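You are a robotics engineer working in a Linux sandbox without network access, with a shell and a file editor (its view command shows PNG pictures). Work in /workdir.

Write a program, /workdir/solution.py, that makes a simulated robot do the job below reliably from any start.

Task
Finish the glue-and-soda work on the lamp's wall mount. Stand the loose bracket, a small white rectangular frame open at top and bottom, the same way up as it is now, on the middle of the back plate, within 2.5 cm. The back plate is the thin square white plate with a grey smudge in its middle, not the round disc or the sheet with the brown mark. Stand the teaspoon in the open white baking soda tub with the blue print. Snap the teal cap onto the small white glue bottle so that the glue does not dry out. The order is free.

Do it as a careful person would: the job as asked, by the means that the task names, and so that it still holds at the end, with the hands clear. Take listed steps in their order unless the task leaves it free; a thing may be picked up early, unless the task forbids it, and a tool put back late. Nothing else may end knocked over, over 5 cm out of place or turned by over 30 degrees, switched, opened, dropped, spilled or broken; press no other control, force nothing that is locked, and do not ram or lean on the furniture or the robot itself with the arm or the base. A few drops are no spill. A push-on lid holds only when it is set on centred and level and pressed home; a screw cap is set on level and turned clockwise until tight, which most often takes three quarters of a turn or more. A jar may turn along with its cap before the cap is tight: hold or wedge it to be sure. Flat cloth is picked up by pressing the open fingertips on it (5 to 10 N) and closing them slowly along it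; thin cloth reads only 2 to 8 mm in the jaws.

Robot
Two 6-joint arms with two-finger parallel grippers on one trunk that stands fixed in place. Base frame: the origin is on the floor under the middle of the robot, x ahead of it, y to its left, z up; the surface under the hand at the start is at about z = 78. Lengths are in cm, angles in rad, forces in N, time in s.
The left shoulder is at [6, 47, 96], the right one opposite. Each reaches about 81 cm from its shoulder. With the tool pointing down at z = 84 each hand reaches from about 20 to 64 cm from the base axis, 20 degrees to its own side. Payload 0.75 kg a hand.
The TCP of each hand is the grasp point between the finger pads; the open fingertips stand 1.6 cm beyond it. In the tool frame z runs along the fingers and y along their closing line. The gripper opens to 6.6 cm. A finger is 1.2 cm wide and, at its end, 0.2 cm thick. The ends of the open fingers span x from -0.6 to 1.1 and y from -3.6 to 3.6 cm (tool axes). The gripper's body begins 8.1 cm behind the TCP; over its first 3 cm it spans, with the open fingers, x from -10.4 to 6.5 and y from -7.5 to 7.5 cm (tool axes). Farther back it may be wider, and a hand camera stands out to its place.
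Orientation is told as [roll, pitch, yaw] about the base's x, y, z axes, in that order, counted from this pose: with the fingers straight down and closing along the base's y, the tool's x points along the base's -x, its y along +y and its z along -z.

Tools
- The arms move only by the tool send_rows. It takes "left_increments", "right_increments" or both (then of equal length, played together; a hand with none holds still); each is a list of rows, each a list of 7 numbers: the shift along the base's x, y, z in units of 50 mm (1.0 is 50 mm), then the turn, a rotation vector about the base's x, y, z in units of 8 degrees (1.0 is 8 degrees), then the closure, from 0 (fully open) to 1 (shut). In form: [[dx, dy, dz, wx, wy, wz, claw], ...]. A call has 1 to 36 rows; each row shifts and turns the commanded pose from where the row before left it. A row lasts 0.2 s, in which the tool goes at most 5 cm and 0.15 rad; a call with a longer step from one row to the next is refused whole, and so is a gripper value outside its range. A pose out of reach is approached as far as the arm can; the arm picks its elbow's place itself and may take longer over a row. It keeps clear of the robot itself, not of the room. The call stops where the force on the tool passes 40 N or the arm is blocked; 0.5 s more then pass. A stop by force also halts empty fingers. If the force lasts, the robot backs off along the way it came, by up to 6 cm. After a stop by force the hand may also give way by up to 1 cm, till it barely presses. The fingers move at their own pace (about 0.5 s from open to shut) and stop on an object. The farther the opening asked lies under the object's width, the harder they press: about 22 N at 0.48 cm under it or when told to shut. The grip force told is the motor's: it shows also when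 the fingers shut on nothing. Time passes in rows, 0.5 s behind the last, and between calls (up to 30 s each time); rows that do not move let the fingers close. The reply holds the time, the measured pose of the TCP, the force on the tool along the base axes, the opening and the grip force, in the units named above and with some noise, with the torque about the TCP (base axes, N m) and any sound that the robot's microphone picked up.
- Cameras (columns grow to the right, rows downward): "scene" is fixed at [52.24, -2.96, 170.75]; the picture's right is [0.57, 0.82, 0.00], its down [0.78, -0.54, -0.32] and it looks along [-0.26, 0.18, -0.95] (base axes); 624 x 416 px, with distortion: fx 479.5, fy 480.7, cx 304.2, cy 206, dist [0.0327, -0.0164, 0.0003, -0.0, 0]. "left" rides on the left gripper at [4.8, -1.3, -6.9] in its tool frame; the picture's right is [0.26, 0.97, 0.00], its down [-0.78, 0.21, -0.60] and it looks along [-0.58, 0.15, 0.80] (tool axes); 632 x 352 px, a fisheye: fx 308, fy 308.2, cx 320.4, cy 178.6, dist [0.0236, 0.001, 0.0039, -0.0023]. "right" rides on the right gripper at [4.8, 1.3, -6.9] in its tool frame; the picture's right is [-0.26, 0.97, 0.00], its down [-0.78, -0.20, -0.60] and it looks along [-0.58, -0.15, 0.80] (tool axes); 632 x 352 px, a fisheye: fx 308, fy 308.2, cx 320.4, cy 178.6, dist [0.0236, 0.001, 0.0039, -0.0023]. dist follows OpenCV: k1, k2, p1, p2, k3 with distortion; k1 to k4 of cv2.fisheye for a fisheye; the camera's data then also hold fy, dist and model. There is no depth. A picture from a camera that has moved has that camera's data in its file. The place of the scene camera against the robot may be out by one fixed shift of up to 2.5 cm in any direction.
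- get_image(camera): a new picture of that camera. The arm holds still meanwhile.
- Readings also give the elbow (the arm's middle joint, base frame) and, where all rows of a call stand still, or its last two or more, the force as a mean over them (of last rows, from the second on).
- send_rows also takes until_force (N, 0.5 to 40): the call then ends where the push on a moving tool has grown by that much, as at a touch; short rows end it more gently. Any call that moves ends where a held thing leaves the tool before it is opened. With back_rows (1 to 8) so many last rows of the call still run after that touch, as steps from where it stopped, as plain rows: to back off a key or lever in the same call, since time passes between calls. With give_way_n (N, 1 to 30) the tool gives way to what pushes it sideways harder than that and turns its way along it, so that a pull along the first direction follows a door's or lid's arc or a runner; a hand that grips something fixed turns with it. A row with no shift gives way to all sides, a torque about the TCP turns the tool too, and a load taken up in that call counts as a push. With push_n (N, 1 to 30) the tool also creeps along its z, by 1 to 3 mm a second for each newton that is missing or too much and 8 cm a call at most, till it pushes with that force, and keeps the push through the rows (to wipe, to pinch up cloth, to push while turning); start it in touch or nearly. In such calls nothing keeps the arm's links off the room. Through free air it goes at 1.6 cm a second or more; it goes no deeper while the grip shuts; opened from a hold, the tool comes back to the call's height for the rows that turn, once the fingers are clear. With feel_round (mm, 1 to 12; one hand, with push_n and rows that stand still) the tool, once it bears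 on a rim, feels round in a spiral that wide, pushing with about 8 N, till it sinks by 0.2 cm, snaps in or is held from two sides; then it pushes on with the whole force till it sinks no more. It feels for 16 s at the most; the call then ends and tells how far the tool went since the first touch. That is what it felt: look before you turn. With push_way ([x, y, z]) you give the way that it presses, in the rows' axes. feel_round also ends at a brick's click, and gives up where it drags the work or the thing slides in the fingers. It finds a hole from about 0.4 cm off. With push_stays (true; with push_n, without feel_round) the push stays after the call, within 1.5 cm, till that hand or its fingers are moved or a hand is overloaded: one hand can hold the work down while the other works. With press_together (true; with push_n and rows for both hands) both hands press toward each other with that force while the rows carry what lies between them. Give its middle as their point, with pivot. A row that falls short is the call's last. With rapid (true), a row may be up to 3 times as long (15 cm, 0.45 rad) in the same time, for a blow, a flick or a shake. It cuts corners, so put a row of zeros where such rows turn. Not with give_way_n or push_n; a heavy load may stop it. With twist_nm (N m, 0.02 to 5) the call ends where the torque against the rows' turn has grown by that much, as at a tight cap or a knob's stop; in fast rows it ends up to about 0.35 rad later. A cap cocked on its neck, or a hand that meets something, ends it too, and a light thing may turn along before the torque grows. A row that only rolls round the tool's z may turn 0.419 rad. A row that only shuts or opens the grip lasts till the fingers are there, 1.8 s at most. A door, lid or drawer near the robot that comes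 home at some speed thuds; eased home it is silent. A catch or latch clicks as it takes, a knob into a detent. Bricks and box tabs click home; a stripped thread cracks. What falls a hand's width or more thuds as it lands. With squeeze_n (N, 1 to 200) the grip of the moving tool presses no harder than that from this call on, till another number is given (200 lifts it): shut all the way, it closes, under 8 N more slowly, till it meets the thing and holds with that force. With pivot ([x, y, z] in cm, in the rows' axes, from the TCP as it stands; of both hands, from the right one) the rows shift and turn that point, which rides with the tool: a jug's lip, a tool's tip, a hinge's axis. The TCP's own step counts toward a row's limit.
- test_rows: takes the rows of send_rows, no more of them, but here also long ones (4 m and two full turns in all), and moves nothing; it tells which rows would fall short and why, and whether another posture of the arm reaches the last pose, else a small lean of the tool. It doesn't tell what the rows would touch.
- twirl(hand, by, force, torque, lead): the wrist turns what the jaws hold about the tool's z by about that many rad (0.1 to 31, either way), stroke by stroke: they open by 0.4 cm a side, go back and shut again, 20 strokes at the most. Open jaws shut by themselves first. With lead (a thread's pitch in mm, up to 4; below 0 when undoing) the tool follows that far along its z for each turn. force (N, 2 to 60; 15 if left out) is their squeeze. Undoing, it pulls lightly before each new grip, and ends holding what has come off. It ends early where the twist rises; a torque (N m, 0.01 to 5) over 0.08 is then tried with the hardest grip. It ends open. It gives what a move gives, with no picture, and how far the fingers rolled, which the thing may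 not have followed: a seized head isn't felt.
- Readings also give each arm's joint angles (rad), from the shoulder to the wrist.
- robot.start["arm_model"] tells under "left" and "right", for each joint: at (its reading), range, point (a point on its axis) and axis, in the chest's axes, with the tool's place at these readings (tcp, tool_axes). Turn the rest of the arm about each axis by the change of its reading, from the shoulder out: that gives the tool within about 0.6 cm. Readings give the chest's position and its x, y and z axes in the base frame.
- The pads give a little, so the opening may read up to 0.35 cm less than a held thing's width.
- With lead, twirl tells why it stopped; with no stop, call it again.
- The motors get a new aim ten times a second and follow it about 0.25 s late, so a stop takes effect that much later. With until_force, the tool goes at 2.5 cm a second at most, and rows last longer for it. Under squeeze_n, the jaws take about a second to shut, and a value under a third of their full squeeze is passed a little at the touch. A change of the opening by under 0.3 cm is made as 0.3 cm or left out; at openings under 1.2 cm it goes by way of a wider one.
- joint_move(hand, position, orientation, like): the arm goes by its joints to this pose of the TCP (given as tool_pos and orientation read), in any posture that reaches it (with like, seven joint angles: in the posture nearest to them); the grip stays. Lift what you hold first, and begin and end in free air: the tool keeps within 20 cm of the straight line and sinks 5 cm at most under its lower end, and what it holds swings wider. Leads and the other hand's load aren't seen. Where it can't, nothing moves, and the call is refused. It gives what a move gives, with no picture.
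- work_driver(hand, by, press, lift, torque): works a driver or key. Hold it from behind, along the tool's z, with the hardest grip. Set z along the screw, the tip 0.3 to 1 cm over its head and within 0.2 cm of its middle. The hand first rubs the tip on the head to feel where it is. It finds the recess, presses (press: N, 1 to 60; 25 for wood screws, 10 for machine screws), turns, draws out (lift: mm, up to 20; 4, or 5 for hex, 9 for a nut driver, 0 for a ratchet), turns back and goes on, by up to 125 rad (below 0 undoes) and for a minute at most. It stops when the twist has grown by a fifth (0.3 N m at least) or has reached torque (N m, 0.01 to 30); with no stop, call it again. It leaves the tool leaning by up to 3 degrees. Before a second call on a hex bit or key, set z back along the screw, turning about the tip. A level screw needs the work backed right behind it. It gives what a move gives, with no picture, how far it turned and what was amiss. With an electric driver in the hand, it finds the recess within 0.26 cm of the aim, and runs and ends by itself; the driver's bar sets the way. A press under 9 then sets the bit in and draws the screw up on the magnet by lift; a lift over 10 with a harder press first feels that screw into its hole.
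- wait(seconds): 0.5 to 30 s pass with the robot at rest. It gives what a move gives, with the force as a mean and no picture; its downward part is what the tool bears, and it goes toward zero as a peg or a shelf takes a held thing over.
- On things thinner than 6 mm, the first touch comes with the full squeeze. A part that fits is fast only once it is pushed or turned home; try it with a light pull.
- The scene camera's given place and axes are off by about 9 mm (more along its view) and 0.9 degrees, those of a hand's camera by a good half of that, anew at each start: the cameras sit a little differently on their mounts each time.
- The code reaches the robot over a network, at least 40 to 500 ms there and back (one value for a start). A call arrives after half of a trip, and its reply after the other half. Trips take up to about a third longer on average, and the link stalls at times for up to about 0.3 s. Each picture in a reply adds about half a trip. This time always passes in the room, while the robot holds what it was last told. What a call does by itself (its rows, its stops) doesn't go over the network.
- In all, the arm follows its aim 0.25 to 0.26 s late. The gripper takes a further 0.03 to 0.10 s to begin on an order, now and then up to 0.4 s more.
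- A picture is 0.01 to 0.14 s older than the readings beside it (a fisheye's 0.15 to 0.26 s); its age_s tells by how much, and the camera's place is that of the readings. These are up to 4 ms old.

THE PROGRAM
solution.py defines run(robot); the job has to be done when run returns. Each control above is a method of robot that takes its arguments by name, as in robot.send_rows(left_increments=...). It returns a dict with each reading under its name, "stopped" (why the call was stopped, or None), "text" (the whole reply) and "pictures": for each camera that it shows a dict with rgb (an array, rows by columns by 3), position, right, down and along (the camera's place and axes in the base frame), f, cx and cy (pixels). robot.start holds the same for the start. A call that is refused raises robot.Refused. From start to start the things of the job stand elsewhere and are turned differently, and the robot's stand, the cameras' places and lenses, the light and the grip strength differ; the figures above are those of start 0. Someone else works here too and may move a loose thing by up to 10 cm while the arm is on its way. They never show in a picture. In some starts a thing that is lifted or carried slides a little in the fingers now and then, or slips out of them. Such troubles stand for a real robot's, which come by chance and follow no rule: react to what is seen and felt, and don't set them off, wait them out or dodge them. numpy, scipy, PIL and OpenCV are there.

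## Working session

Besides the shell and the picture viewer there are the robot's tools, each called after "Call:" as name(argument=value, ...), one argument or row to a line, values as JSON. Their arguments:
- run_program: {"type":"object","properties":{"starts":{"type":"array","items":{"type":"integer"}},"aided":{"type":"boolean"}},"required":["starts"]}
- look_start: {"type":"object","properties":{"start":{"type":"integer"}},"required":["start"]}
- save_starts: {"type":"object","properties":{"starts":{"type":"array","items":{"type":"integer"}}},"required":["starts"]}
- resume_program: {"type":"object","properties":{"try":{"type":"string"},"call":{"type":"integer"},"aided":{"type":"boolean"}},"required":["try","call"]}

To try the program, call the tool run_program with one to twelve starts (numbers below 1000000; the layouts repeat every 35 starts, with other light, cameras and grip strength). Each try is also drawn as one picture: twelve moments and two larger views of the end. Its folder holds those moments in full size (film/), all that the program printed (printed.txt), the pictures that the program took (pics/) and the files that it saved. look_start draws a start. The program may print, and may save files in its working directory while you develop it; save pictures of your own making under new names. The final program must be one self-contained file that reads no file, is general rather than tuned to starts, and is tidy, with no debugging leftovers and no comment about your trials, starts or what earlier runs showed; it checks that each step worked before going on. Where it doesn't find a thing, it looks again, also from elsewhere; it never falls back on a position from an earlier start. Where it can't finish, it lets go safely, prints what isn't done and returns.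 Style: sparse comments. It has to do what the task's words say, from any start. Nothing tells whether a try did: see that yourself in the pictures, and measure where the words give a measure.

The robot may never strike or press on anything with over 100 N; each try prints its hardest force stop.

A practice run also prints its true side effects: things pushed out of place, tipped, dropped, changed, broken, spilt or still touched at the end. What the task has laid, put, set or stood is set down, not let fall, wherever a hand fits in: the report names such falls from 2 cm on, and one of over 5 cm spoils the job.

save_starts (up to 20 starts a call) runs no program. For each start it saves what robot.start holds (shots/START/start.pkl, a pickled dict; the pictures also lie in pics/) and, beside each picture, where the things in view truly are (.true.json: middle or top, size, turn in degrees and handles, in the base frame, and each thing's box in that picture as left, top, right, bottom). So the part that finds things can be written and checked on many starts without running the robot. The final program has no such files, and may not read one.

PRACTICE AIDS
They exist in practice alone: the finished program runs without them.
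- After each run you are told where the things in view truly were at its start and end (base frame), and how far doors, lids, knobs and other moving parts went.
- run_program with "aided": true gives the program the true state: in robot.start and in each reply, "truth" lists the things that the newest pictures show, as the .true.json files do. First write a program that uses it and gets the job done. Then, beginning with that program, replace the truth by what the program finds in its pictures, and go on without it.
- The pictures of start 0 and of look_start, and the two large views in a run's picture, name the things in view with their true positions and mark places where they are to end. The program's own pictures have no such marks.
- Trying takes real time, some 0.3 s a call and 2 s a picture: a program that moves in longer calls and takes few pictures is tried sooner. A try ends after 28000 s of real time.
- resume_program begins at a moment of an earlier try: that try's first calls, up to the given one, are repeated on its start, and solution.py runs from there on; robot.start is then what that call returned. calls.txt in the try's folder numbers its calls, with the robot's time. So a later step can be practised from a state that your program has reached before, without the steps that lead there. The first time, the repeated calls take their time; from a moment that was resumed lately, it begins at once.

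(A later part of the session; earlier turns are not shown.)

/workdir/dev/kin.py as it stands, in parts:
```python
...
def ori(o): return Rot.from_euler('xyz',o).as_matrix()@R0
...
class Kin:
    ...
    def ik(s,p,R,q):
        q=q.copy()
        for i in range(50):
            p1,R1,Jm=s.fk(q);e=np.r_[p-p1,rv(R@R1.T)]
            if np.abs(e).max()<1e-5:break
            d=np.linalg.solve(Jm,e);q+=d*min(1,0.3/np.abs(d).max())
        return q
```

View /workdir/dev/m1.png

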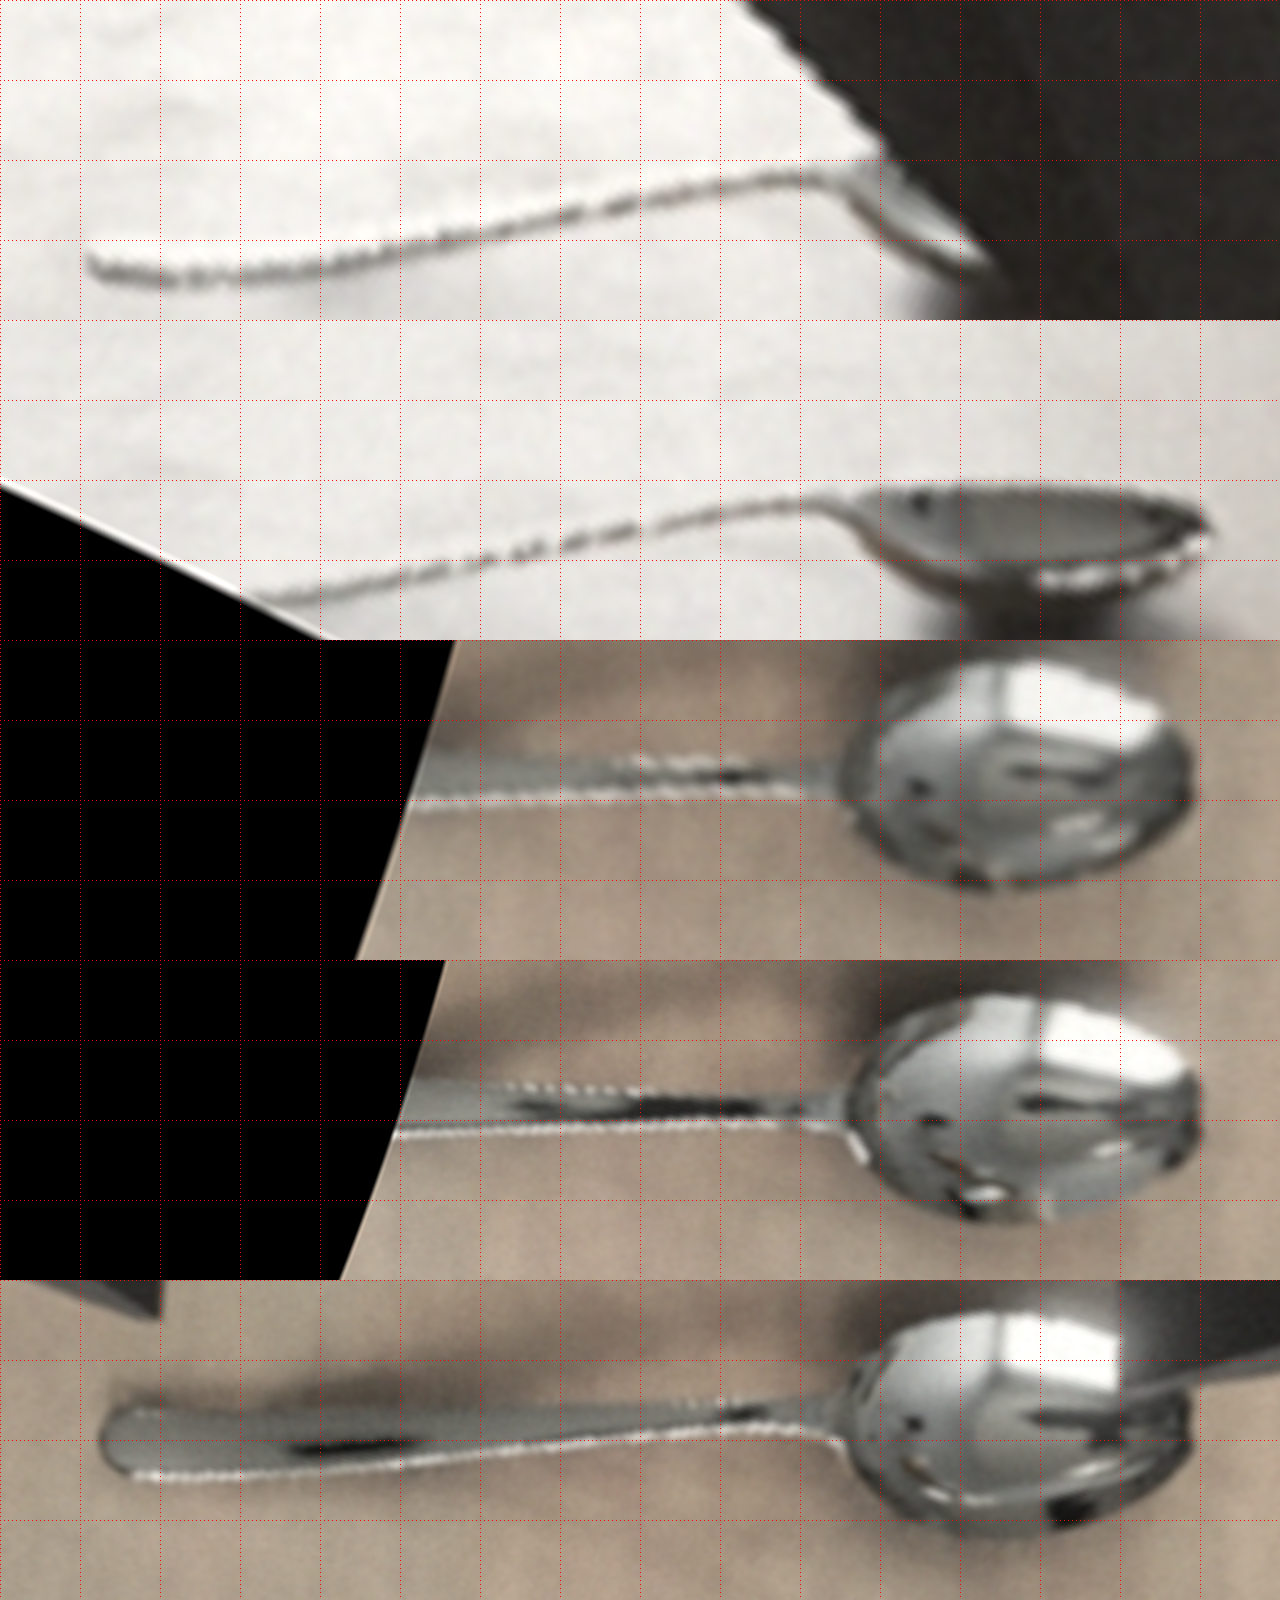

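```bash
cd /workdir
python3 - <<'E'
import sys;sys.path.insert(0,'/workdir/dev')
from gt import *
np.set_printoptions(precision=1,suppress=True,linewidth=220)
for s in (0,3,12,26):
    L=pickle.load(open(f'runs/004_start{s}/log.pkl','rb'));st=L[0][1]
    for h in('left','right'):
        K=Kin(st,h);R=[r for t,r in L if 'qc' in r and t.startswith(h)];D=[]
        for a,b in zip(R,R[1:]):
            qm=K.ik(np.array(b[h+'_tool_pos']),ori(b[h+'_orientation']),b['qc']);qa=K.ik(np.array(a[h+'_tool_pos']),ori(a[h+'_orientation']),a['qc'])
            D.append((qm-qa,(qm-b['qc'])*1000,qm))
        d,e,q=map(np.array,zip(*D));o=''
        for j in range(6):
            u=e[d[:,j]>.01,j];v=e[d[:,j]<-.01,j];o+=f' | j{j} +:{np.median(u):4.0f}~{u.std():.0f} -:{np.median(v):4.0f}~{v.std():.0f}'
        print(s,h[0],o)
        if s==0 and h=='left':
            for a,b,c in zip(d,e,q):print('    ',(a*100).round(0),b.round(0),c.round(1))
E
```

```text
0 l  | j0 +:  -3~6 -:  -3~11 | j1 +: -13~11 -:  19~5 | j2 +:  11~11 -:  21~21 | j3 +:  18~14 -:  -5~10 | j4 +:  -9~18 -:  -7~14 | j5 +:  -2~14 -: -10~21
     [  -9.   14.  -36.    1.   33. -148.] [-1.  6. -3. 18. 21.  3.] [ 0.6  0.6  0.9  0.   1.8 -1.2]
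     [-14. -68. 129.   2. -83.  24.] [-13.  15.   0.  27.  15. -39.] [ 0.5 -0.1  2.2  0.   0.9 -1. ]
     [  29.   52. -103.   -5.   56.  224.] [  6. -15.  36. -16. -21.   4.] [ 0.7  0.4  1.1 -0.   1.5  1.3]
     [ -5.  23. -17.   2.   9. -33.] [  8. -13.  36.  -8. -21.  14.] [ 0.7  0.7  1.  -0.   1.6  0.9]
     [-12. -81. 121.  -7. -83.  19.] [ 11.  11.  11. -11.  -5.  15.] [ 0.6 -0.1  2.2 -0.1  0.7  1.1]
     [ -10.    6.  -19.    9.   32. -127.] [ -3. -16.  19.  16.  -1. -10.] [ 0.5 -0.1  2.   0.   1.1 -0.1]
     [ -4. -20.  31.   4. -18. -84.] [-12.  15.  -8.  29.  17. -30.] [ 0.4 -0.3  2.3  0.   0.9 -1. ]
     [ 33.  63. -82.  -3.  47.   3.] [-7.  2.  7. 13.  8. -2.] [ 0.8  0.4  1.5  0.   1.4 -0.9]
     [ 10. -17.  21.  -4. -24. 219.] [  2.  19.  13. -11. -12.   7.] [ 0.9  0.2  1.7 -0.   1.1  1.2]
     [ -46.  -80.   87.   12.  -36. -208.] [-31.   4.  -7.  48.  18. -61.] [ 0.4 -0.6  2.6  0.1  0.8 -0.8]
     [ 13.  57. -62. -11.  33. 127.] [ -5.  -9.  17.   5. -12.  -8.] [ 0.5 -0.   1.9 -0.   1.1  0.4]
     [  10.   44.  -56.    3.   23. -129.] [-12.  -1.  15.  17.   1.  -5.] [ 0.6  0.4  1.4  0.   1.3 -0.9]
     [ 13.   1. -18.  -0.  36.   3.] [-8. -4. 22. 19. -6. -2.] [ 0.7  0.4  1.2  0.   1.7 -0.8]
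     [ -5.  34. -41.  -1.   7. 140.] [  1. -33.  77.  -0. -49. -10.] [0.7 0.7 0.8 0.  1.7 0.6]
     [ 12. -23.  56.  -0. -36.  25.] [ -1.  24.  22.  -1. -18.  -4.] [0.8 0.5 1.3 0.  1.4 0.8]
     [-12. -25.  43.  -1. -59. -39.] [  0.  19.  17.   2. -14.  -0.] [ 0.7  0.3  1.8 -0.   0.8  0.4]
     [ 15. -11.   8.  -1.  10.  29.] [  5.  19.  18.  -7. -24.   8.] [ 0.8  0.1  1.9 -0.   0.9  0.7]
     [-17.   7.  -8.   3.  -5. -86.] [ -6. -14.  30.  14.  -9. -12.] [ 0.7  0.2  1.8  0.   0.9 -0.1]
     [-27. -47.  44.   3.  -0. -52.] [-15.  19.  -5.  27.   1. -28.] [ 0.4 -0.3  2.2  0.   0.8 -0.6]
0 r  | j0 +: -10~4 -:  -8~2 | j1 +:  -5~29 -:  38~9 | j2 +: -35~19 -:  -6~56 | j3 +:  30~7 -:  20~11 | j4 +:  16~37 -:  35~30 | j5 +: -18~8 -: -16~9
3 l  | j0 +:  -9~5 -:  -8~4 | j1 +: -14~13 -:  20~11 | j2 +: -18~10 -:  13~20 | j3 +:  23~4 -:  11~12 | j4 +:   3~21 -:  14~20 | j5 +: -10~11 -: -19~10
3 r  | j0 +:  -2~4 -:  -5~3 | j1 +:   0~17 -:  28~9 | j2 +:  -7~16 -:  -5~32 | j3 +:  22~4 -:   0~9 | j4 +:  10~26 -:   4~14 | j5 +:   0~8 -:  -9~9
12 l  | j0 +: -10~3 -:  -9~4 | j1 +:  -9~5 -:  34~9 | j2 +: -27~7 -:   8~9 | j3 +:  21~1 -:  10~9 | j4 +:   4~12 -:  24~18 | j5 +: -15~8 -: -11~6
12 r  | j0 +:  -4~4 -:  -0~2 | j1 +: -13~14 -:  23~9 | j2 +:  11~18 -:  16~30 | j3 +:  21~8 -:  13~8 | j4 +:  -4~24 -:  -6~22 | j5 +:  -7~7 -:  -8~6
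26 l  | j0 +:  -2~5 -:  -3~4 | j1 +: -10~8 -:  21~13 | j2 +:  -9~12 -:  10~14 | j3 +:  15~13 -:   8~7 | j4 +:  -4~12 -:  14~12 | j5 +:  -4~5 -:  -4~11
26 r  | j0 +:  -9~4 -:  -7~2 | j1 +: -13~11 -:  28~13 | j2 +: -18~17 -:  19~21 | j3 +:  28~4 -:  21~9 | j4 +:  15~25 -:  27~15 | j5 +: -21~11 -: -12~9
```

```bash
cd /workdir; cat > dev/k2.py <<'E'
import numpy as np, cv2
from scipy.spatial.transform import Rotation
DOWN=np.diag([-1.,1,-1])
def unit(v): return v/np.maximum(np.linalg.norm(v,axis=-1,keepdims=True),1e-9)
def spin(axis,a):
    a=np.asarray(a,float);R=np.zeros(a.shape+(3,3));i,j=(axis+1)%3,(axis+2)%3
    R[...,axis,axis]=1;R[...,i,i]=R[...,j,j]=np.cos(a);R[...,j,i]=np.sin(a);R[...,i,j]=-np.sin(a);return R
def rotvec(R): return Rotation.from_matrix(R).as_rotvec()
class Chain:
    def __init__(s,model,chest):
        P=np.array(model['point']);s.shoulder=P[1]+chest
        s.l=np.linalg.norm([P[3]-P[1],P[5]-P[3],model['tcp']-P[5]],axis=1)
    def fk(s,q):
        q=np.asarray(q,float);Z=spin(2,q[...,0]);F=Z@spin(1,q[...,1]+q[...,2])
        R=F@spin(2,q[...,3])@spin(1,q[...,4])@spin(2,q[...,5])
        return s.shoulder+s.l[0]*(Z@spin(1,q[...,1]))[...,2]+s.l[1]*F[...,2]+s.l[2]*R[...,2],R
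    def ik(s,p,R):
        w=p-s.l[2]*R[...,2]-s.shoulder;d=np.linalg.norm(w,axis=-1);a,b=s.l[:2]
        bend=np.arccos(np.clip((d*d-a*a-b*b)/(2*a*b),-1,1));waist=np.arctan2(w[...,1],w[...,0])
        upper=np.arccos(w[...,2]/d)-np.arctan2(b*np.sin(bend),a+b*np.cos(bend))
        M=np.swapaxes(spin(2,waist)@spin(1,upper+bend),-1,-2)@R
        return np.stack([waist,upper,bend,np.arctan2(M[...,1,2],M[...,0,2]),np.arccos(np.clip(M[...,2,2],-1,1)),np.arctan2(M[...,2,1],-M[...,2,0])],-1)
    def jac(s,q):
        p,R=s.fk(q);P,Q=s.fk(q+1e-5*np.eye(6));return np.hstack([P-p,rotvec(Q@R.T)]).T/1e-5
def ori(o): return Rotation.from_euler('xyz',o).as_matrix()@DOWN
def tool(yaw,tilt=0): return Rotation.from_euler('yz',[-tilt,yaw],degrees=True).as_matrix()@DOWN
E
cat dev/k2.py > solution.py; cat >> solution.py <<'E'
import pickle
np.set_printoptions(precision=2,suppress=True,linewidth=200)
OUT=open('out.txt','w')
def log(*a): print(*a,file=OUT,flush=True)
class Arm:
    def __init__(s,robot,h):
        s.r=robot;s.h=h;s.K=Chain(robot.start['arm_model'][h],np.array([0,0,96.]));s.claw=0;s.read(robot.start)
        s.lo=np.array([-4,-12,-10,-7,-6,-5])/1000;s.hi=np.array([4,22,15,7,6,5])/1000
    def read(s,r):
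        s.last=r;s.p=np.array(r[s.h+'_tool_pos']);s.R=ori(r[s.h+'_orientation']);s.q=s.K.ik(s.p,s.R);s.F=np.array(r[s.h+'_ft_force'])
    def sync(s,p,R):
        r=s.r.joint_move(hand=s.h,position=list(map(float,p)),orientation=list(map(float,Rotation.from_matrix(R@DOWN).as_euler('xyz'))))
        s.read(r);s.c=s.K.ik(np.array(p,float),R);s.show('sync')
    def show(s,t,x=''):
        log(t.ljust(7),s.p,'e',((s.q-s.c)*1000).round().astype(int),'dp',s.p-s.K.fk(s.c)[0],'F',s.F,'t',s.last['time'],s.last['stopped'] or '',x,[(k,v) for k,v in s.last.items() if not k.startswith(('left_','right_','chest','text','truth','pict','stopped','time','left joints','right joints'))] or '')
    def send(s,c,step=3,hold=1,**kw):
        p0,R0=s.K.fk(s.c);p1,R1=s.K.fk(c);w=rotvec(R1@R0.T)
        n=int(max(1,np.ceil(np.linalg.norm(p1-p0)/step),np.ceil(np.linalg.norm(w)/.13)))
        rows=[[*((p1-p0)/n/5),*(np.degrees(w)/n/8),s.claw]]*n+[[0]*6+[s.claw]]*hold
        s.read(s.r.send_rows(**{s.h+'_increments':[list(map(float,x)) for x in rows]},**kw));s.c=c.copy()
    def go(s,p,R,tag='go',**kw):
        s.send(s.K.ik(np.array(p,float),R),**kw);s.show(tag)
    def fine(s,p,R,n=5):
        g=s.K.ik(np.array(p,float),R)
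        for i in range(n):
            d=g-s.q;q0=s.q;act=np.abs(d)>[.0008,.0008,.0012,.003,.002,.004]
            c=np.where(act,g-np.where(d>0,s.lo,s.hi),s.c)
            s.send(c);e=s.q-s.c;moved=np.abs(s.q-q0)>.001
            s.lo=np.where(act&(d>0),np.where(moved,e,np.minimum(s.lo,e)-.001),s.lo);s.hi=np.where(act&(d<0),np.where(moved,e,np.maximum(s.hi,e)+.001),s.hi)
            s.show('fine',f'ERR {s.p-p} {((s.q-g)*1000).round().astype(int)}')
            if np.linalg.norm(s.p-p)<.08:break
def run(robot):
    a=Arm(robot,'right');log(a.K.l,a.K.shoulder,a.q,robot.start['right_joint angles'])
    a.sync([28,-40,100],tool(0))
    R=tool(20)
    for p in ([36,-38,92],[36,-38,88],[36,-38,92],[40,-38,92],[36,-38,92],[36,-34,92],[36,-38,92]):a.go(p,R)
    a.fine([46,-38,90],R);a.fine([46,-38,87],R);a.fine([46.3,-38,86],R);a.fine([46.3,-37.7,85],R);a.fine([46,-38,84],R)
    a.claw=1;a.fine([46,-38,82],R)
    for i in range(12):
        p,Q=a.K.fk(a.c);a.go(p-[0,0,.5],Q,'press',hold=3)
        if a.last['stopped']:break
    p,Q=a.K.fk(a.c);a.go([46,-38,84],R,'up')
    a.sync([46,-38,86],R)
    a.go([46,-38,82],R)
    a.go([46,-38,77],R,'until',step=.5,until_force=8)
    a.send(a.c);a.show('still')
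    p,Q=a.K.fk(a.c);a.go(p+[0,0,5],Q,'up5')
    a.sync([46,-38,86],R)
    a.go([46,-38,80],R)
    a.send(a.c,hold=20,push_n=15);a.show('push')
    a.send(a.c);a.show('still')
    p,Q=a.K.fk(a.c);a.go(p+[0,0,5],Q,'up5')
    a.sync([40,-38,95],R)
E
```

```text
(no output)
```

Call:
run_program(
  starts=[0],
)

```text
start 0: the program ran to its end; ended at 81 s after 59 calls; force stops 1, the hardest at 50 N; side effects: none; picture: runs/005_start0/film.png
truly, at the start (base frame, cm): bracket box middle [33.5, 30.5, 80.0], turned -90.0 degrees; back plate middle [45.2, 28.6, 78.1], turned -15.0 degrees; teaspoon middle [34.2, -18.7, 78.7], turned 5.0 degrees; soda tub middle [48.6, 7.1, 81.5], turned 48.0 degrees; instant glue bottle middle [34.8, 4.8, 82.3], turned -157.0 degrees; glue cap middle [33.0, 10.0, 79.4], turned -90.0 degrees; pipe lamp body middle [60.8, 26.0, 83.6], turned -114.0 degrees; small powder cup middle [62.3, 12.8, 79.6], turned -90.0 degrees; marked pipe middle [57.0, 53.0, 84.8], turned -90.0 degrees
truly, at the end (base frame, cm): bracket box middle [33.5, 30.5, 80.0], turned -90.0 degrees; back plate middle [45.2, 28.6, 78.1], turned -15.0 degrees; teaspoon middle [34.2, -18.7, 78.7], turned 5.0 degrees; soda tub middle [48.6, 7.1, 81.5], turned 48.0 degrees; instant glue bottle middle [34.8, 4.8, 82.3], turned -157.0 degrees; paper sheet middle [60.5, -40.0, 78.0], its own corners [[49.7, -25.3, 78.0], [50.2, -55.0, 78.0], [71.2, -54.7, 78.0], [70.7, -25.0, 78.0]], 100% lying open; pencil middle [58.6, -58.5, 78.4], turned 4.0 degrees; drawing compass middle [58.1, -63.5, 78.6], turned 0.0 degrees; compass leg middle [59.6, -65.9, 78.6], turned to 12.0 degrees (shut 0.0, open 75.0); glue cap middle [33.0, 10.0, 79.4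], turned -90.0 degrees; steel ruler middle [75.0, -43.0, 78.0], turned -92.0 degrees; pipe lamp body middle [60.8, 26.0, 83.6], turned -114.0 degrees; marked pipe middle [57.0, 53.0, 84.8], turned -90.0 degrees
truly, parts that move: compass leg turns from 0 (shut) to 75 (open) degrees: 12 at the start, 12 to 12 on the way, 12 at the end
```

```bash
cd /workdir; cat $(ls -d runs/* | tail -1)/out.txt | cut -c1-260
```

```text
[30.58 30.01 19.98] [  6. -47.  96.] [ 0.98  0.86  0.46 -0.    1.84  0.98] [0.976, 0.67, 0.0, 0.648, 0.0, 1.84, 0.974]
sync    [ 28.1  -39.85  99.51] e [ 5 22 -1  0 -1  3] dp [ 0.1   0.15 -0.49] F [10.9  4.8  3.9] t 2.6   
go      [ 35.44 -38.21  91.7 ] e [-1 -3 16 -1  4  2] dp [-0.56 -0.21 -0.3 ] F [-11.9  -1.9   0.7] t 4.4   
go      [ 35.96 -38.12  88.15] e [-3 -4 -2  0  8 -3] dp [-0.04 -0.12  0.15] F [0.8 0.5 6.1] t 5.7   
go      [ 35.6  -38.22  90.69] e [-3 35  9 -1 -2 -1] dp [-0.4  -0.22 -1.31] F [ 1.9  0.6 -9.3] t 7.0   
go      [ 39.52 -38.19  91.57] e [-1 -2 18 -1 -5  0] dp [-0.48 -0.19 -0.43] F [-12.6  -1.8  -2.2] t 8.4   
go      [ 35.94 -38.09  90.88] e [-1 38 -2 -2  0  0] dp [-0.06 -0.09 -1.12] F [14.   3.3 -1.2] t 9.7   
go      [ 35.58 -34.33  91.54] e [-3 -2 20 -2 -8 -3] dp [-0.42 -0.33 -0.46] F [-11.1  -5.9  -0.9] t 11.1   
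go      [ 35.88 -37.94  91.  ] e [ 4 35 -3 -2  2  6] dp [-0.12  0.06 -1.  ] F [13.5  5.6 -2. ] t 12.4   
fine    [ 45.8  -38.1   89.47] e [ 3 -4 22 -1 -9  4] dp [-0.53 -0.01 -0.44] F [-14.2  -2.9  -0.9] t 14.2  ERR [-0.2  -0.1  -0.53] [-1  8  7 -1 -3 -1] 
fine    [ 46.06 -37.87  89.87] e [-2 32 12  1  0  0] dp [-0.53 -0.17 -1.64] F [-4.  -1.7 -6.9] t 15.3  ERR [ 0.06  0.13 -0.13] [  2  10 -10   1  10  -5] 
fine    [ 45.66 -38.1   89.38] e [ 2 38  4  1 -2 -1] dp [-0.33  0.03 -1.65] F [16.5  3.7 -1.7] t 16.4  ERR [-0.34 -0.1  -0.62] [-1  6 14  1 -8  4] 
fine    [ 45.96 -38.06  89.92] e [-3 37 15  0 -3  6] dp [-0.59 -0.25 -1.96] F [ 0.7  0.2 -9.3] t 17.6  ERR [-0.04 -0.06 -0.08] [-1  0  4  0 -3  2] 
fine    [ 46.02 -37.91  90.07] e [-1 35 16 -2 -6  6] dp [-0.56 -0.2  -1.91] F [ 0.2 -1.1 -8.6] t 18.7  ERR [0.02 0.09 0.07] [ 3 -2  1 -2 -3  2] 
fine    [ 45.81 -38.03  86.99] e [ 2 -6  9  2  0 -1] dp [-0.29  0.04  0.03] F [1.3 0.4 6.2] t 20.1  ERR [-0.19 -0.03 -0.01] [ 0 -3  5  2  2 -5] 
fine    [ 45.91 -38.02  86.83] e [ 1 -3 18  2  1 -1] dp [-0.62 -0.05 -0.33] F [-13.4  -3.4   1.6] t 21.2  ERR [-0.09 -0.02 -0.17] [-1  3  1  2  1  0] 
fine    [ 46.09 -38.02  87.18] e [ 1 34 16  1  0 -1] dp [-0.83 -0.13 -1.84] F [ 8.7  2.3 -5.6] t 22.4  ERR [ 0.09 -0.02  0.18] [-1 -3 -1  1  0  0] 
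fine    [ 45.99 -37.97  86.85] e [ 0  0  9  0 -2  2] dp [-0.29 -0.08 -0.25] F [-6.1 -2.8  2.4] t 23.5  ERR [-0.01  0.03 -0.15] [ 1  4  0  0 -2  3] 
fine    [ 45.98 -37.94  86.88] e [ 2 37  9  3  0 -2] dp [-0.62 -0.   -1.76] F [-0.1  0.2 -5.6] t 24.6  ERR [-0.02  0.06 -0.12] [ 0  3  0  3  0 -1] 
fine    [ 46.37 -38.01  85.82] e [ 4  6 14  2 -1  0] dp [-0.57  0.09 -0.61] F [-13.5  -2.3   2.5] t 25.8  ERR [ 0.07 -0.01 -0.18] [ 1  6 -2 -5 -2  2] 
fine    [ 46.46 -37.99  85.85] e [ 3 44  5 -2 -3 -3] dp [-0.54 -0.04 -1.98] F [10.5  3.  -5.3] t 26.9  ERR [ 0.16  0.01 -0.15] [-3  6 -4  5 -3  0] 
fine    [ 46.48 -37.97  86.19] e [ 1 43  1 -1 -8  7] dp [-0.27 -0.04 -1.82] F [15.9  3.1 -5.5] t 28.1  ERR [0.18 0.03 0.19] [ 1 -2 -4 -3 -1  9] 
fine    [ 46.17 -37.93  85.97] e [ 3  5  4 -1 -7 11] dp [-0.08  0.11 -0.3 ] F [-2.9 -1.4  3.1] t 29.2  ERR [-0.13  0.07 -0.03] [ 3 -2  4 -3  0  5] 
fine    [ 46.29 -37.89  85.92] e [ 7  8 10 -1 -3  6] dp [-0.43  0.17 -0.58] F [-13.8  -2.5   1.5] t 30.4  ERR [-0.01  0.11 -0.08] [ 4  4 -4 -3  4 -5] 
fine    [ 46.38 -37.6   85.29] e [ 3  3  1 -4  2  5] dp [-0.13  0.04 -0.15] F [2.4 0.8 5.6] t 31.6  ERR [0.08 0.1  0.29] [ 3 -5 -3 -2  3  7] 
fine    [ 46.34 -37.8   85.02] e [4 2 2 1 0 4] dp [-0.13  0.15 -0.12] F [-1.8  0.   4.1] t 32.7  ERR [ 0.04 -0.1   0.02] [-4 -1  1  3 -2 -2] 
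fine    [ 46.32 -37.8   84.98] e [0 2 2 0 1 4] dp [-0.1  -0.03 -0.13] F [-1.6 -0.8  4.6] t 33.9  ERR [ 0.02 -0.1  -0.02] [-3  0  0  2  0 -2] 
fine    [ 46.19 -37.69  84.92] e [-1  3  2  0  5  5] dp [-0.19 -0.1  -0.19] F [-7.  -2.7  2.8] t 35.0  ERR [-0.11  0.01 -0.08] [ 0  1  1  2  3 -1] 
fine    [ 46.26 -37.67  85.26] e [-1 35  4 -1  1  2] dp [-0.5  -0.16 -1.56] F [13.5  2.8 -5.3] t 36.2  ERR [-0.04  0.03  0.26] [ 1 -8  2  1  1 -4] 
fine    [ 46.17 -38.2   84.27] e [-2  1 -8 -2 14  0] dp [ 0.01 -0.1   0.13] F [2.2 1.3 6. ] t 37.3  ERR [ 0.17 -0.2   0.27] [ -6  -1 -10   0  12   0] 
fine    [ 45.94 -38.17  83.95] e [-5  1 -5 -2 14  2] dp [-0.05 -0.25  0.08] F [2.8 0.  5.4] t 38.5  ERR [-0.06 -0.17 -0.05] [-4 -1  3  0  0  2] 
fine    [ 46.16 -37.84  83.9 ] e [-2  6  7 -1  8 -1] dp [-0.44 -0.21 -0.4 ] F [-12.2  -3.9   3. ] t 39.6  ERR [ 0.16  0.16 -0.1 ] [ 3  4 -3  1 -6 -1] 
fine    [ 45.71 -37.94  83.7 ] e [ 1 40 -1 -1 -5 -1] dp [-0.33 -0.05 -1.63] F [14.5  4.  -6.7] t 40.7  ERR [-0.29  0.06 -0.3 ] [ 3  5  4  1  3 -1] 
fine    [ 45.99 -37.95  83.9 ] e [ 3 42 10 -2  7  1] dp [-0.97 -0.1  -1.99] F [ 1.   0.7 -7.6] t 41.9  ERR [-0.01  0.05 -0.1 ] [ 1  0  3  0 -7  1] 
fine    [ 46.27 -37.94  81.87] e [  2  10 -13   1   9   1] dp [ 0.15  0.14 -0.1 ] F [2.8 0.7 5.6] t 43.2  ERR [ 0.27  0.06 -0.13] [ -1  10 -12   3   2   0] 
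fine    [ 45.83 -37.82  81.75] e [  2  46 -11   0   7   9] dp [-0.34  0.02 -1.64] F [14.5  2.7 -6. ] t 44.4  ERR [-0.17  0.18 -0.25] [ 5  5  3  2 -2  8] 
fine    [ 46.24 -37.9   82.24] e [ 2 47  0  1  4  6] dp [-0.68 -0.04 -1.95] F [ 0.6  1.  -9.6] t 45.5  ERR [0.24 0.1  0.24] [  0   1 -12   3   9   2] 
fine    [ 45.84 -38.    82.07] e [ 3 42 -6 -2  9  7] dp [-0.49 -0.   -1.57] F [14.5  3.2 -5. ] t 46.6  ERR [-0.16  0.    0.07] [ 1 -4  5  0  2  3] 
fine    [ 45.95 -37.99  82.04] e [ 3  5  6 -1  0  5] dp [-0.31  0.02 -0.35] F [-5.4 -0.8  1.8] t 47.8  ERR [-0.05  0.01  0.04] [ 0 -5  6  1 -7  2] 
press   [ 45.98 -38.01  81.68] e [ 2  3  4 -1  5  5] dp [-0.28 -0.   -0.21] F [-3.2 -0.5  5.7] t 49.3   
press   [ 46.11 -37.97  81.23] e [ 2  3  1 -1  3  4] dp [-0.15  0.04 -0.16] F [-2.  -1.4  4.8] t 50.9   
press   [ 46.14 -37.99  80.68] e [ 1  5  0 -1  2  4] dp [-0.12  0.02 -0.21] F [1.7 0.7 5.6] t 52.4   
press   [ 46.09 -37.97  80.16] e [ 2  6  0 -1  4  5] dp [-0.17  0.04 -0.23] F [-3.2  0.2  4.7] t 54.0   
press   [ 46.16 -37.98  79.71] e [ 1  5 -1 -1  4  4] dp [-0.1   0.03 -0.18] F [-0.3  1.4  6.6] t 55.5   
press   [ 46.21 -37.98  79.61] e [ 2 -3 -4 -3 13  6] dp [-0.05  0.03  0.22] F [-1.6 -0.4 16. ] t 57.0   
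press   [ 46.23 -37.99  79.59] e [  2 -15  -5  -3  23   6] dp [-0.03  0.02  0.7 ] F [-2.6 -0.8 24.4] t 58.6   
press   [ 46.24 -37.99  79.57] e [  1 -26  -5  -2  33   5] dp [-0.02  0.02  1.18] F [-10.9  -0.5  33.7] t 60.1   
press   [ 46.37 -38.14  79.66] e [ -2 -41  -4  -5  40   4] dp [ 0.11 -0.13  1.77] F [6.6 0.6 1.3] t 61.3 stopped in row 3 (right hand): the force on the tool passed its limit at 50 N (the readings are from after the stop); the commanded pose is now the measure
up      [ 45.73 -38.01  84.54] e [  3  -2 -18  -4  48   8] dp [-0.27 -0.01  0.54] F [ 0.4 -1.2 -9.7] t 62.8   [('stops so far', '1, the hardest at 50 N')]
sync    [ 45.68 -37.96  84.56] e [ 3 34  2 -1 -7  5] dp [-0.32  0.04 -1.44] F [13.6  3.9 -5.7] t 63.8   [('stops so far', '1, the hardest at 50 N')]
go      [ 45.91 -38.02  81.96] e [ 0  2 -2 -1  7  2] dp [-0.09 -0.02 -0.04] F [-2.  -1.   4.4] t 65.1   [('stops so far', '1, the hardest at 50 N')]
until   [ 46.04 -38.02  79.63] e [  0 -57 -13  -1  75   0] dp [ 0.04 -0.02  2.63] F [5.8 1.6 3.6] t 67.3 stopped in row 7 (right hand): the force on the tool changed by as much as was asked; the commanded pose now lies on the row's line, as far along as the to
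still   [ 46.04 -38.02  79.64] e [ -1 -59 -11  -1  72   0] dp [ 0.04 -0.02  2.64] F [6.2 2.1 2. ] t 68.4   [('stops so far', '1, the hardest at 50 N')]
up5     [ 45.82 -37.94  83.35] e [  2 -15 -30   0  75   4] dp [-0.18  0.06  1.35] F [  0.3  -0.1 -10.2] t 69.8   [('stops so far', '1, the hardest at 50 N')]
sync    [ 45.61 -37.99  84.3 ] e [ 3 40  3 -2 -7  6] dp [-0.39  0.01 -1.7 ] F [13.2  3.6 -6.5] t 70.7   [('stops so far', '1, the hardest at 50 N')]
go      [ 45.96 -37.92  80.05] e [ 2  1 -4 -1  8  3] dp [-0.04  0.08  0.05] F [2.1 0.2 5.1] t 72.1   [('stops so far', '1, the hardest at 50 N')]
push    [ 45.98 -37.95  79.6 ] e [  2   9   2  -3 -11   4] dp [-0.02  0.05 -0.4 ] F [-5.8 -0.2 19.1] t 77.0   [('stops so far', '1, the hardest at 50 N')]
still   [ 45.98 -37.95  79.6 ] e [  2   9   2  -3 -11   4] dp [-0.02  0.05 -0.4 ] F [-4.5 -0.8 19.8] t 78.2   [('stops so far', '1, the hardest at 50 N')]
up5     [ 45.23 -38.05  82.33] e [  4  58  13  -2 -22   8] dp [-0.77 -0.05 -2.67] F [ 0.  -0.7 -9.6] t 79.5   [('stops so far', '1, the hardest at 50 N')]
sync    [ 40.14 -38.05  93.76] e [-1 37 -3 -3 -5  2] dp [ 0.14 -0.05 -1.24] F [14.8  2.9 -1.8] t 80.8   [('stops so far', '1, the hardest at 50 N')]
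```

```bash
cd /workdir; ls; ls dev runs; cat dev/k2.py
```

```text
dev
pics
runs
shots
solution.py
start0
dev:
an.py
cal.py
fing.py
fit.py
geo.py
gt.pkl
gt.py
gt2.py
k2.py
kin.py
m1.png
m2.png
mont.py
shape.py
show.py
tab.py

runs:
003_start0
004_start0
004_start12
004_start26
004_start3
005_start0
import numpy as np, cv2
from scipy.spatial.transform import Rotation
DOWN=np.diag([-1.,1,-1])
def unit(v): return v/np.maximum(np.linalg.norm(v,axis=-1,keepdims=True),1e-9)
def spin(axis,a):
    a=np.asarray(a,float);R=np.zeros(a.shape+(3,3));i,j=(axis+1)%3,(axis+2)%3
    R[...,axis,axis]=1;R[...,i,i]=R[...,j,j]=np.cos(a);R[...,j,i]=np.sin(a);R[...,i,j]=-np.sin(a);return R
def rotvec(R): return Rotation.from_matrix(R).as_rotvec()
class Chain:
    def __init__(s,model,chest):
        P=np.array(model['point']);s.shoulder=P[1]+chest
        s.l=np.linalg.norm([P[3]-P[1],P[5]-P[3],model['tcp']-P[5]],axis=1)
    def fk(s,q):
        q=np.asarray(q,float);Z=spin(2,q[...,0]);F=Z@spin(1,q[...,1]+q[...,2])
        R=F@spin(2,q[...,3])@spin(1,q[...,4])@spin(2,q[...,5])
        return s.shoulder+s.l[0]*(Z@spin(1,q[...,1]))[...,2]+s.l[1]*F[...,2]+s.l[2]*R[...,2],R
    def ik(s,p,R):
        w=p-s.l[2]*R[...,2]-s.shoulder;d=np.linalg.norm(w,axis=-1);a,b=s.l[:2]
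        bend=np.arccos(np.clip((d*d-a*a-b*b)/(2*a*b),-1,1));waist=np.arctan2(w[...,1],w[...,0])
        upper=np.arccos(w[...,2]/d)-np.arctan2(b*np.sin(bend),a+b*np.cos(bend))
        M=np.swapaxes(spin(2,waist)@spin(1,upper+bend),-1,-2)@R
        return np.stack([waist,upper,bend,np.arctan2(M[...,1,2],M[...,0,2]),np.arccos(np.clip(M[...,2,2],-1,1)),np.arctan2(M[...,2,1],-M[...,2,0])],-1)
    def jac(s,q):
        p,R=s.fk(q);P,Q=s.fk(q+1e-5*np.eye(6));return np.hstack([P-p,rotvec(Q@R.T)]).T/1e-5
def ori(o): return Rotation.from_euler('xyz',o).as_matrix()@DOWN
def tool(yaw,tilt=0): return Rotation.from_euler('yz',[-tilt,yaw],degrees=True).as_matrix()@DOWN
```

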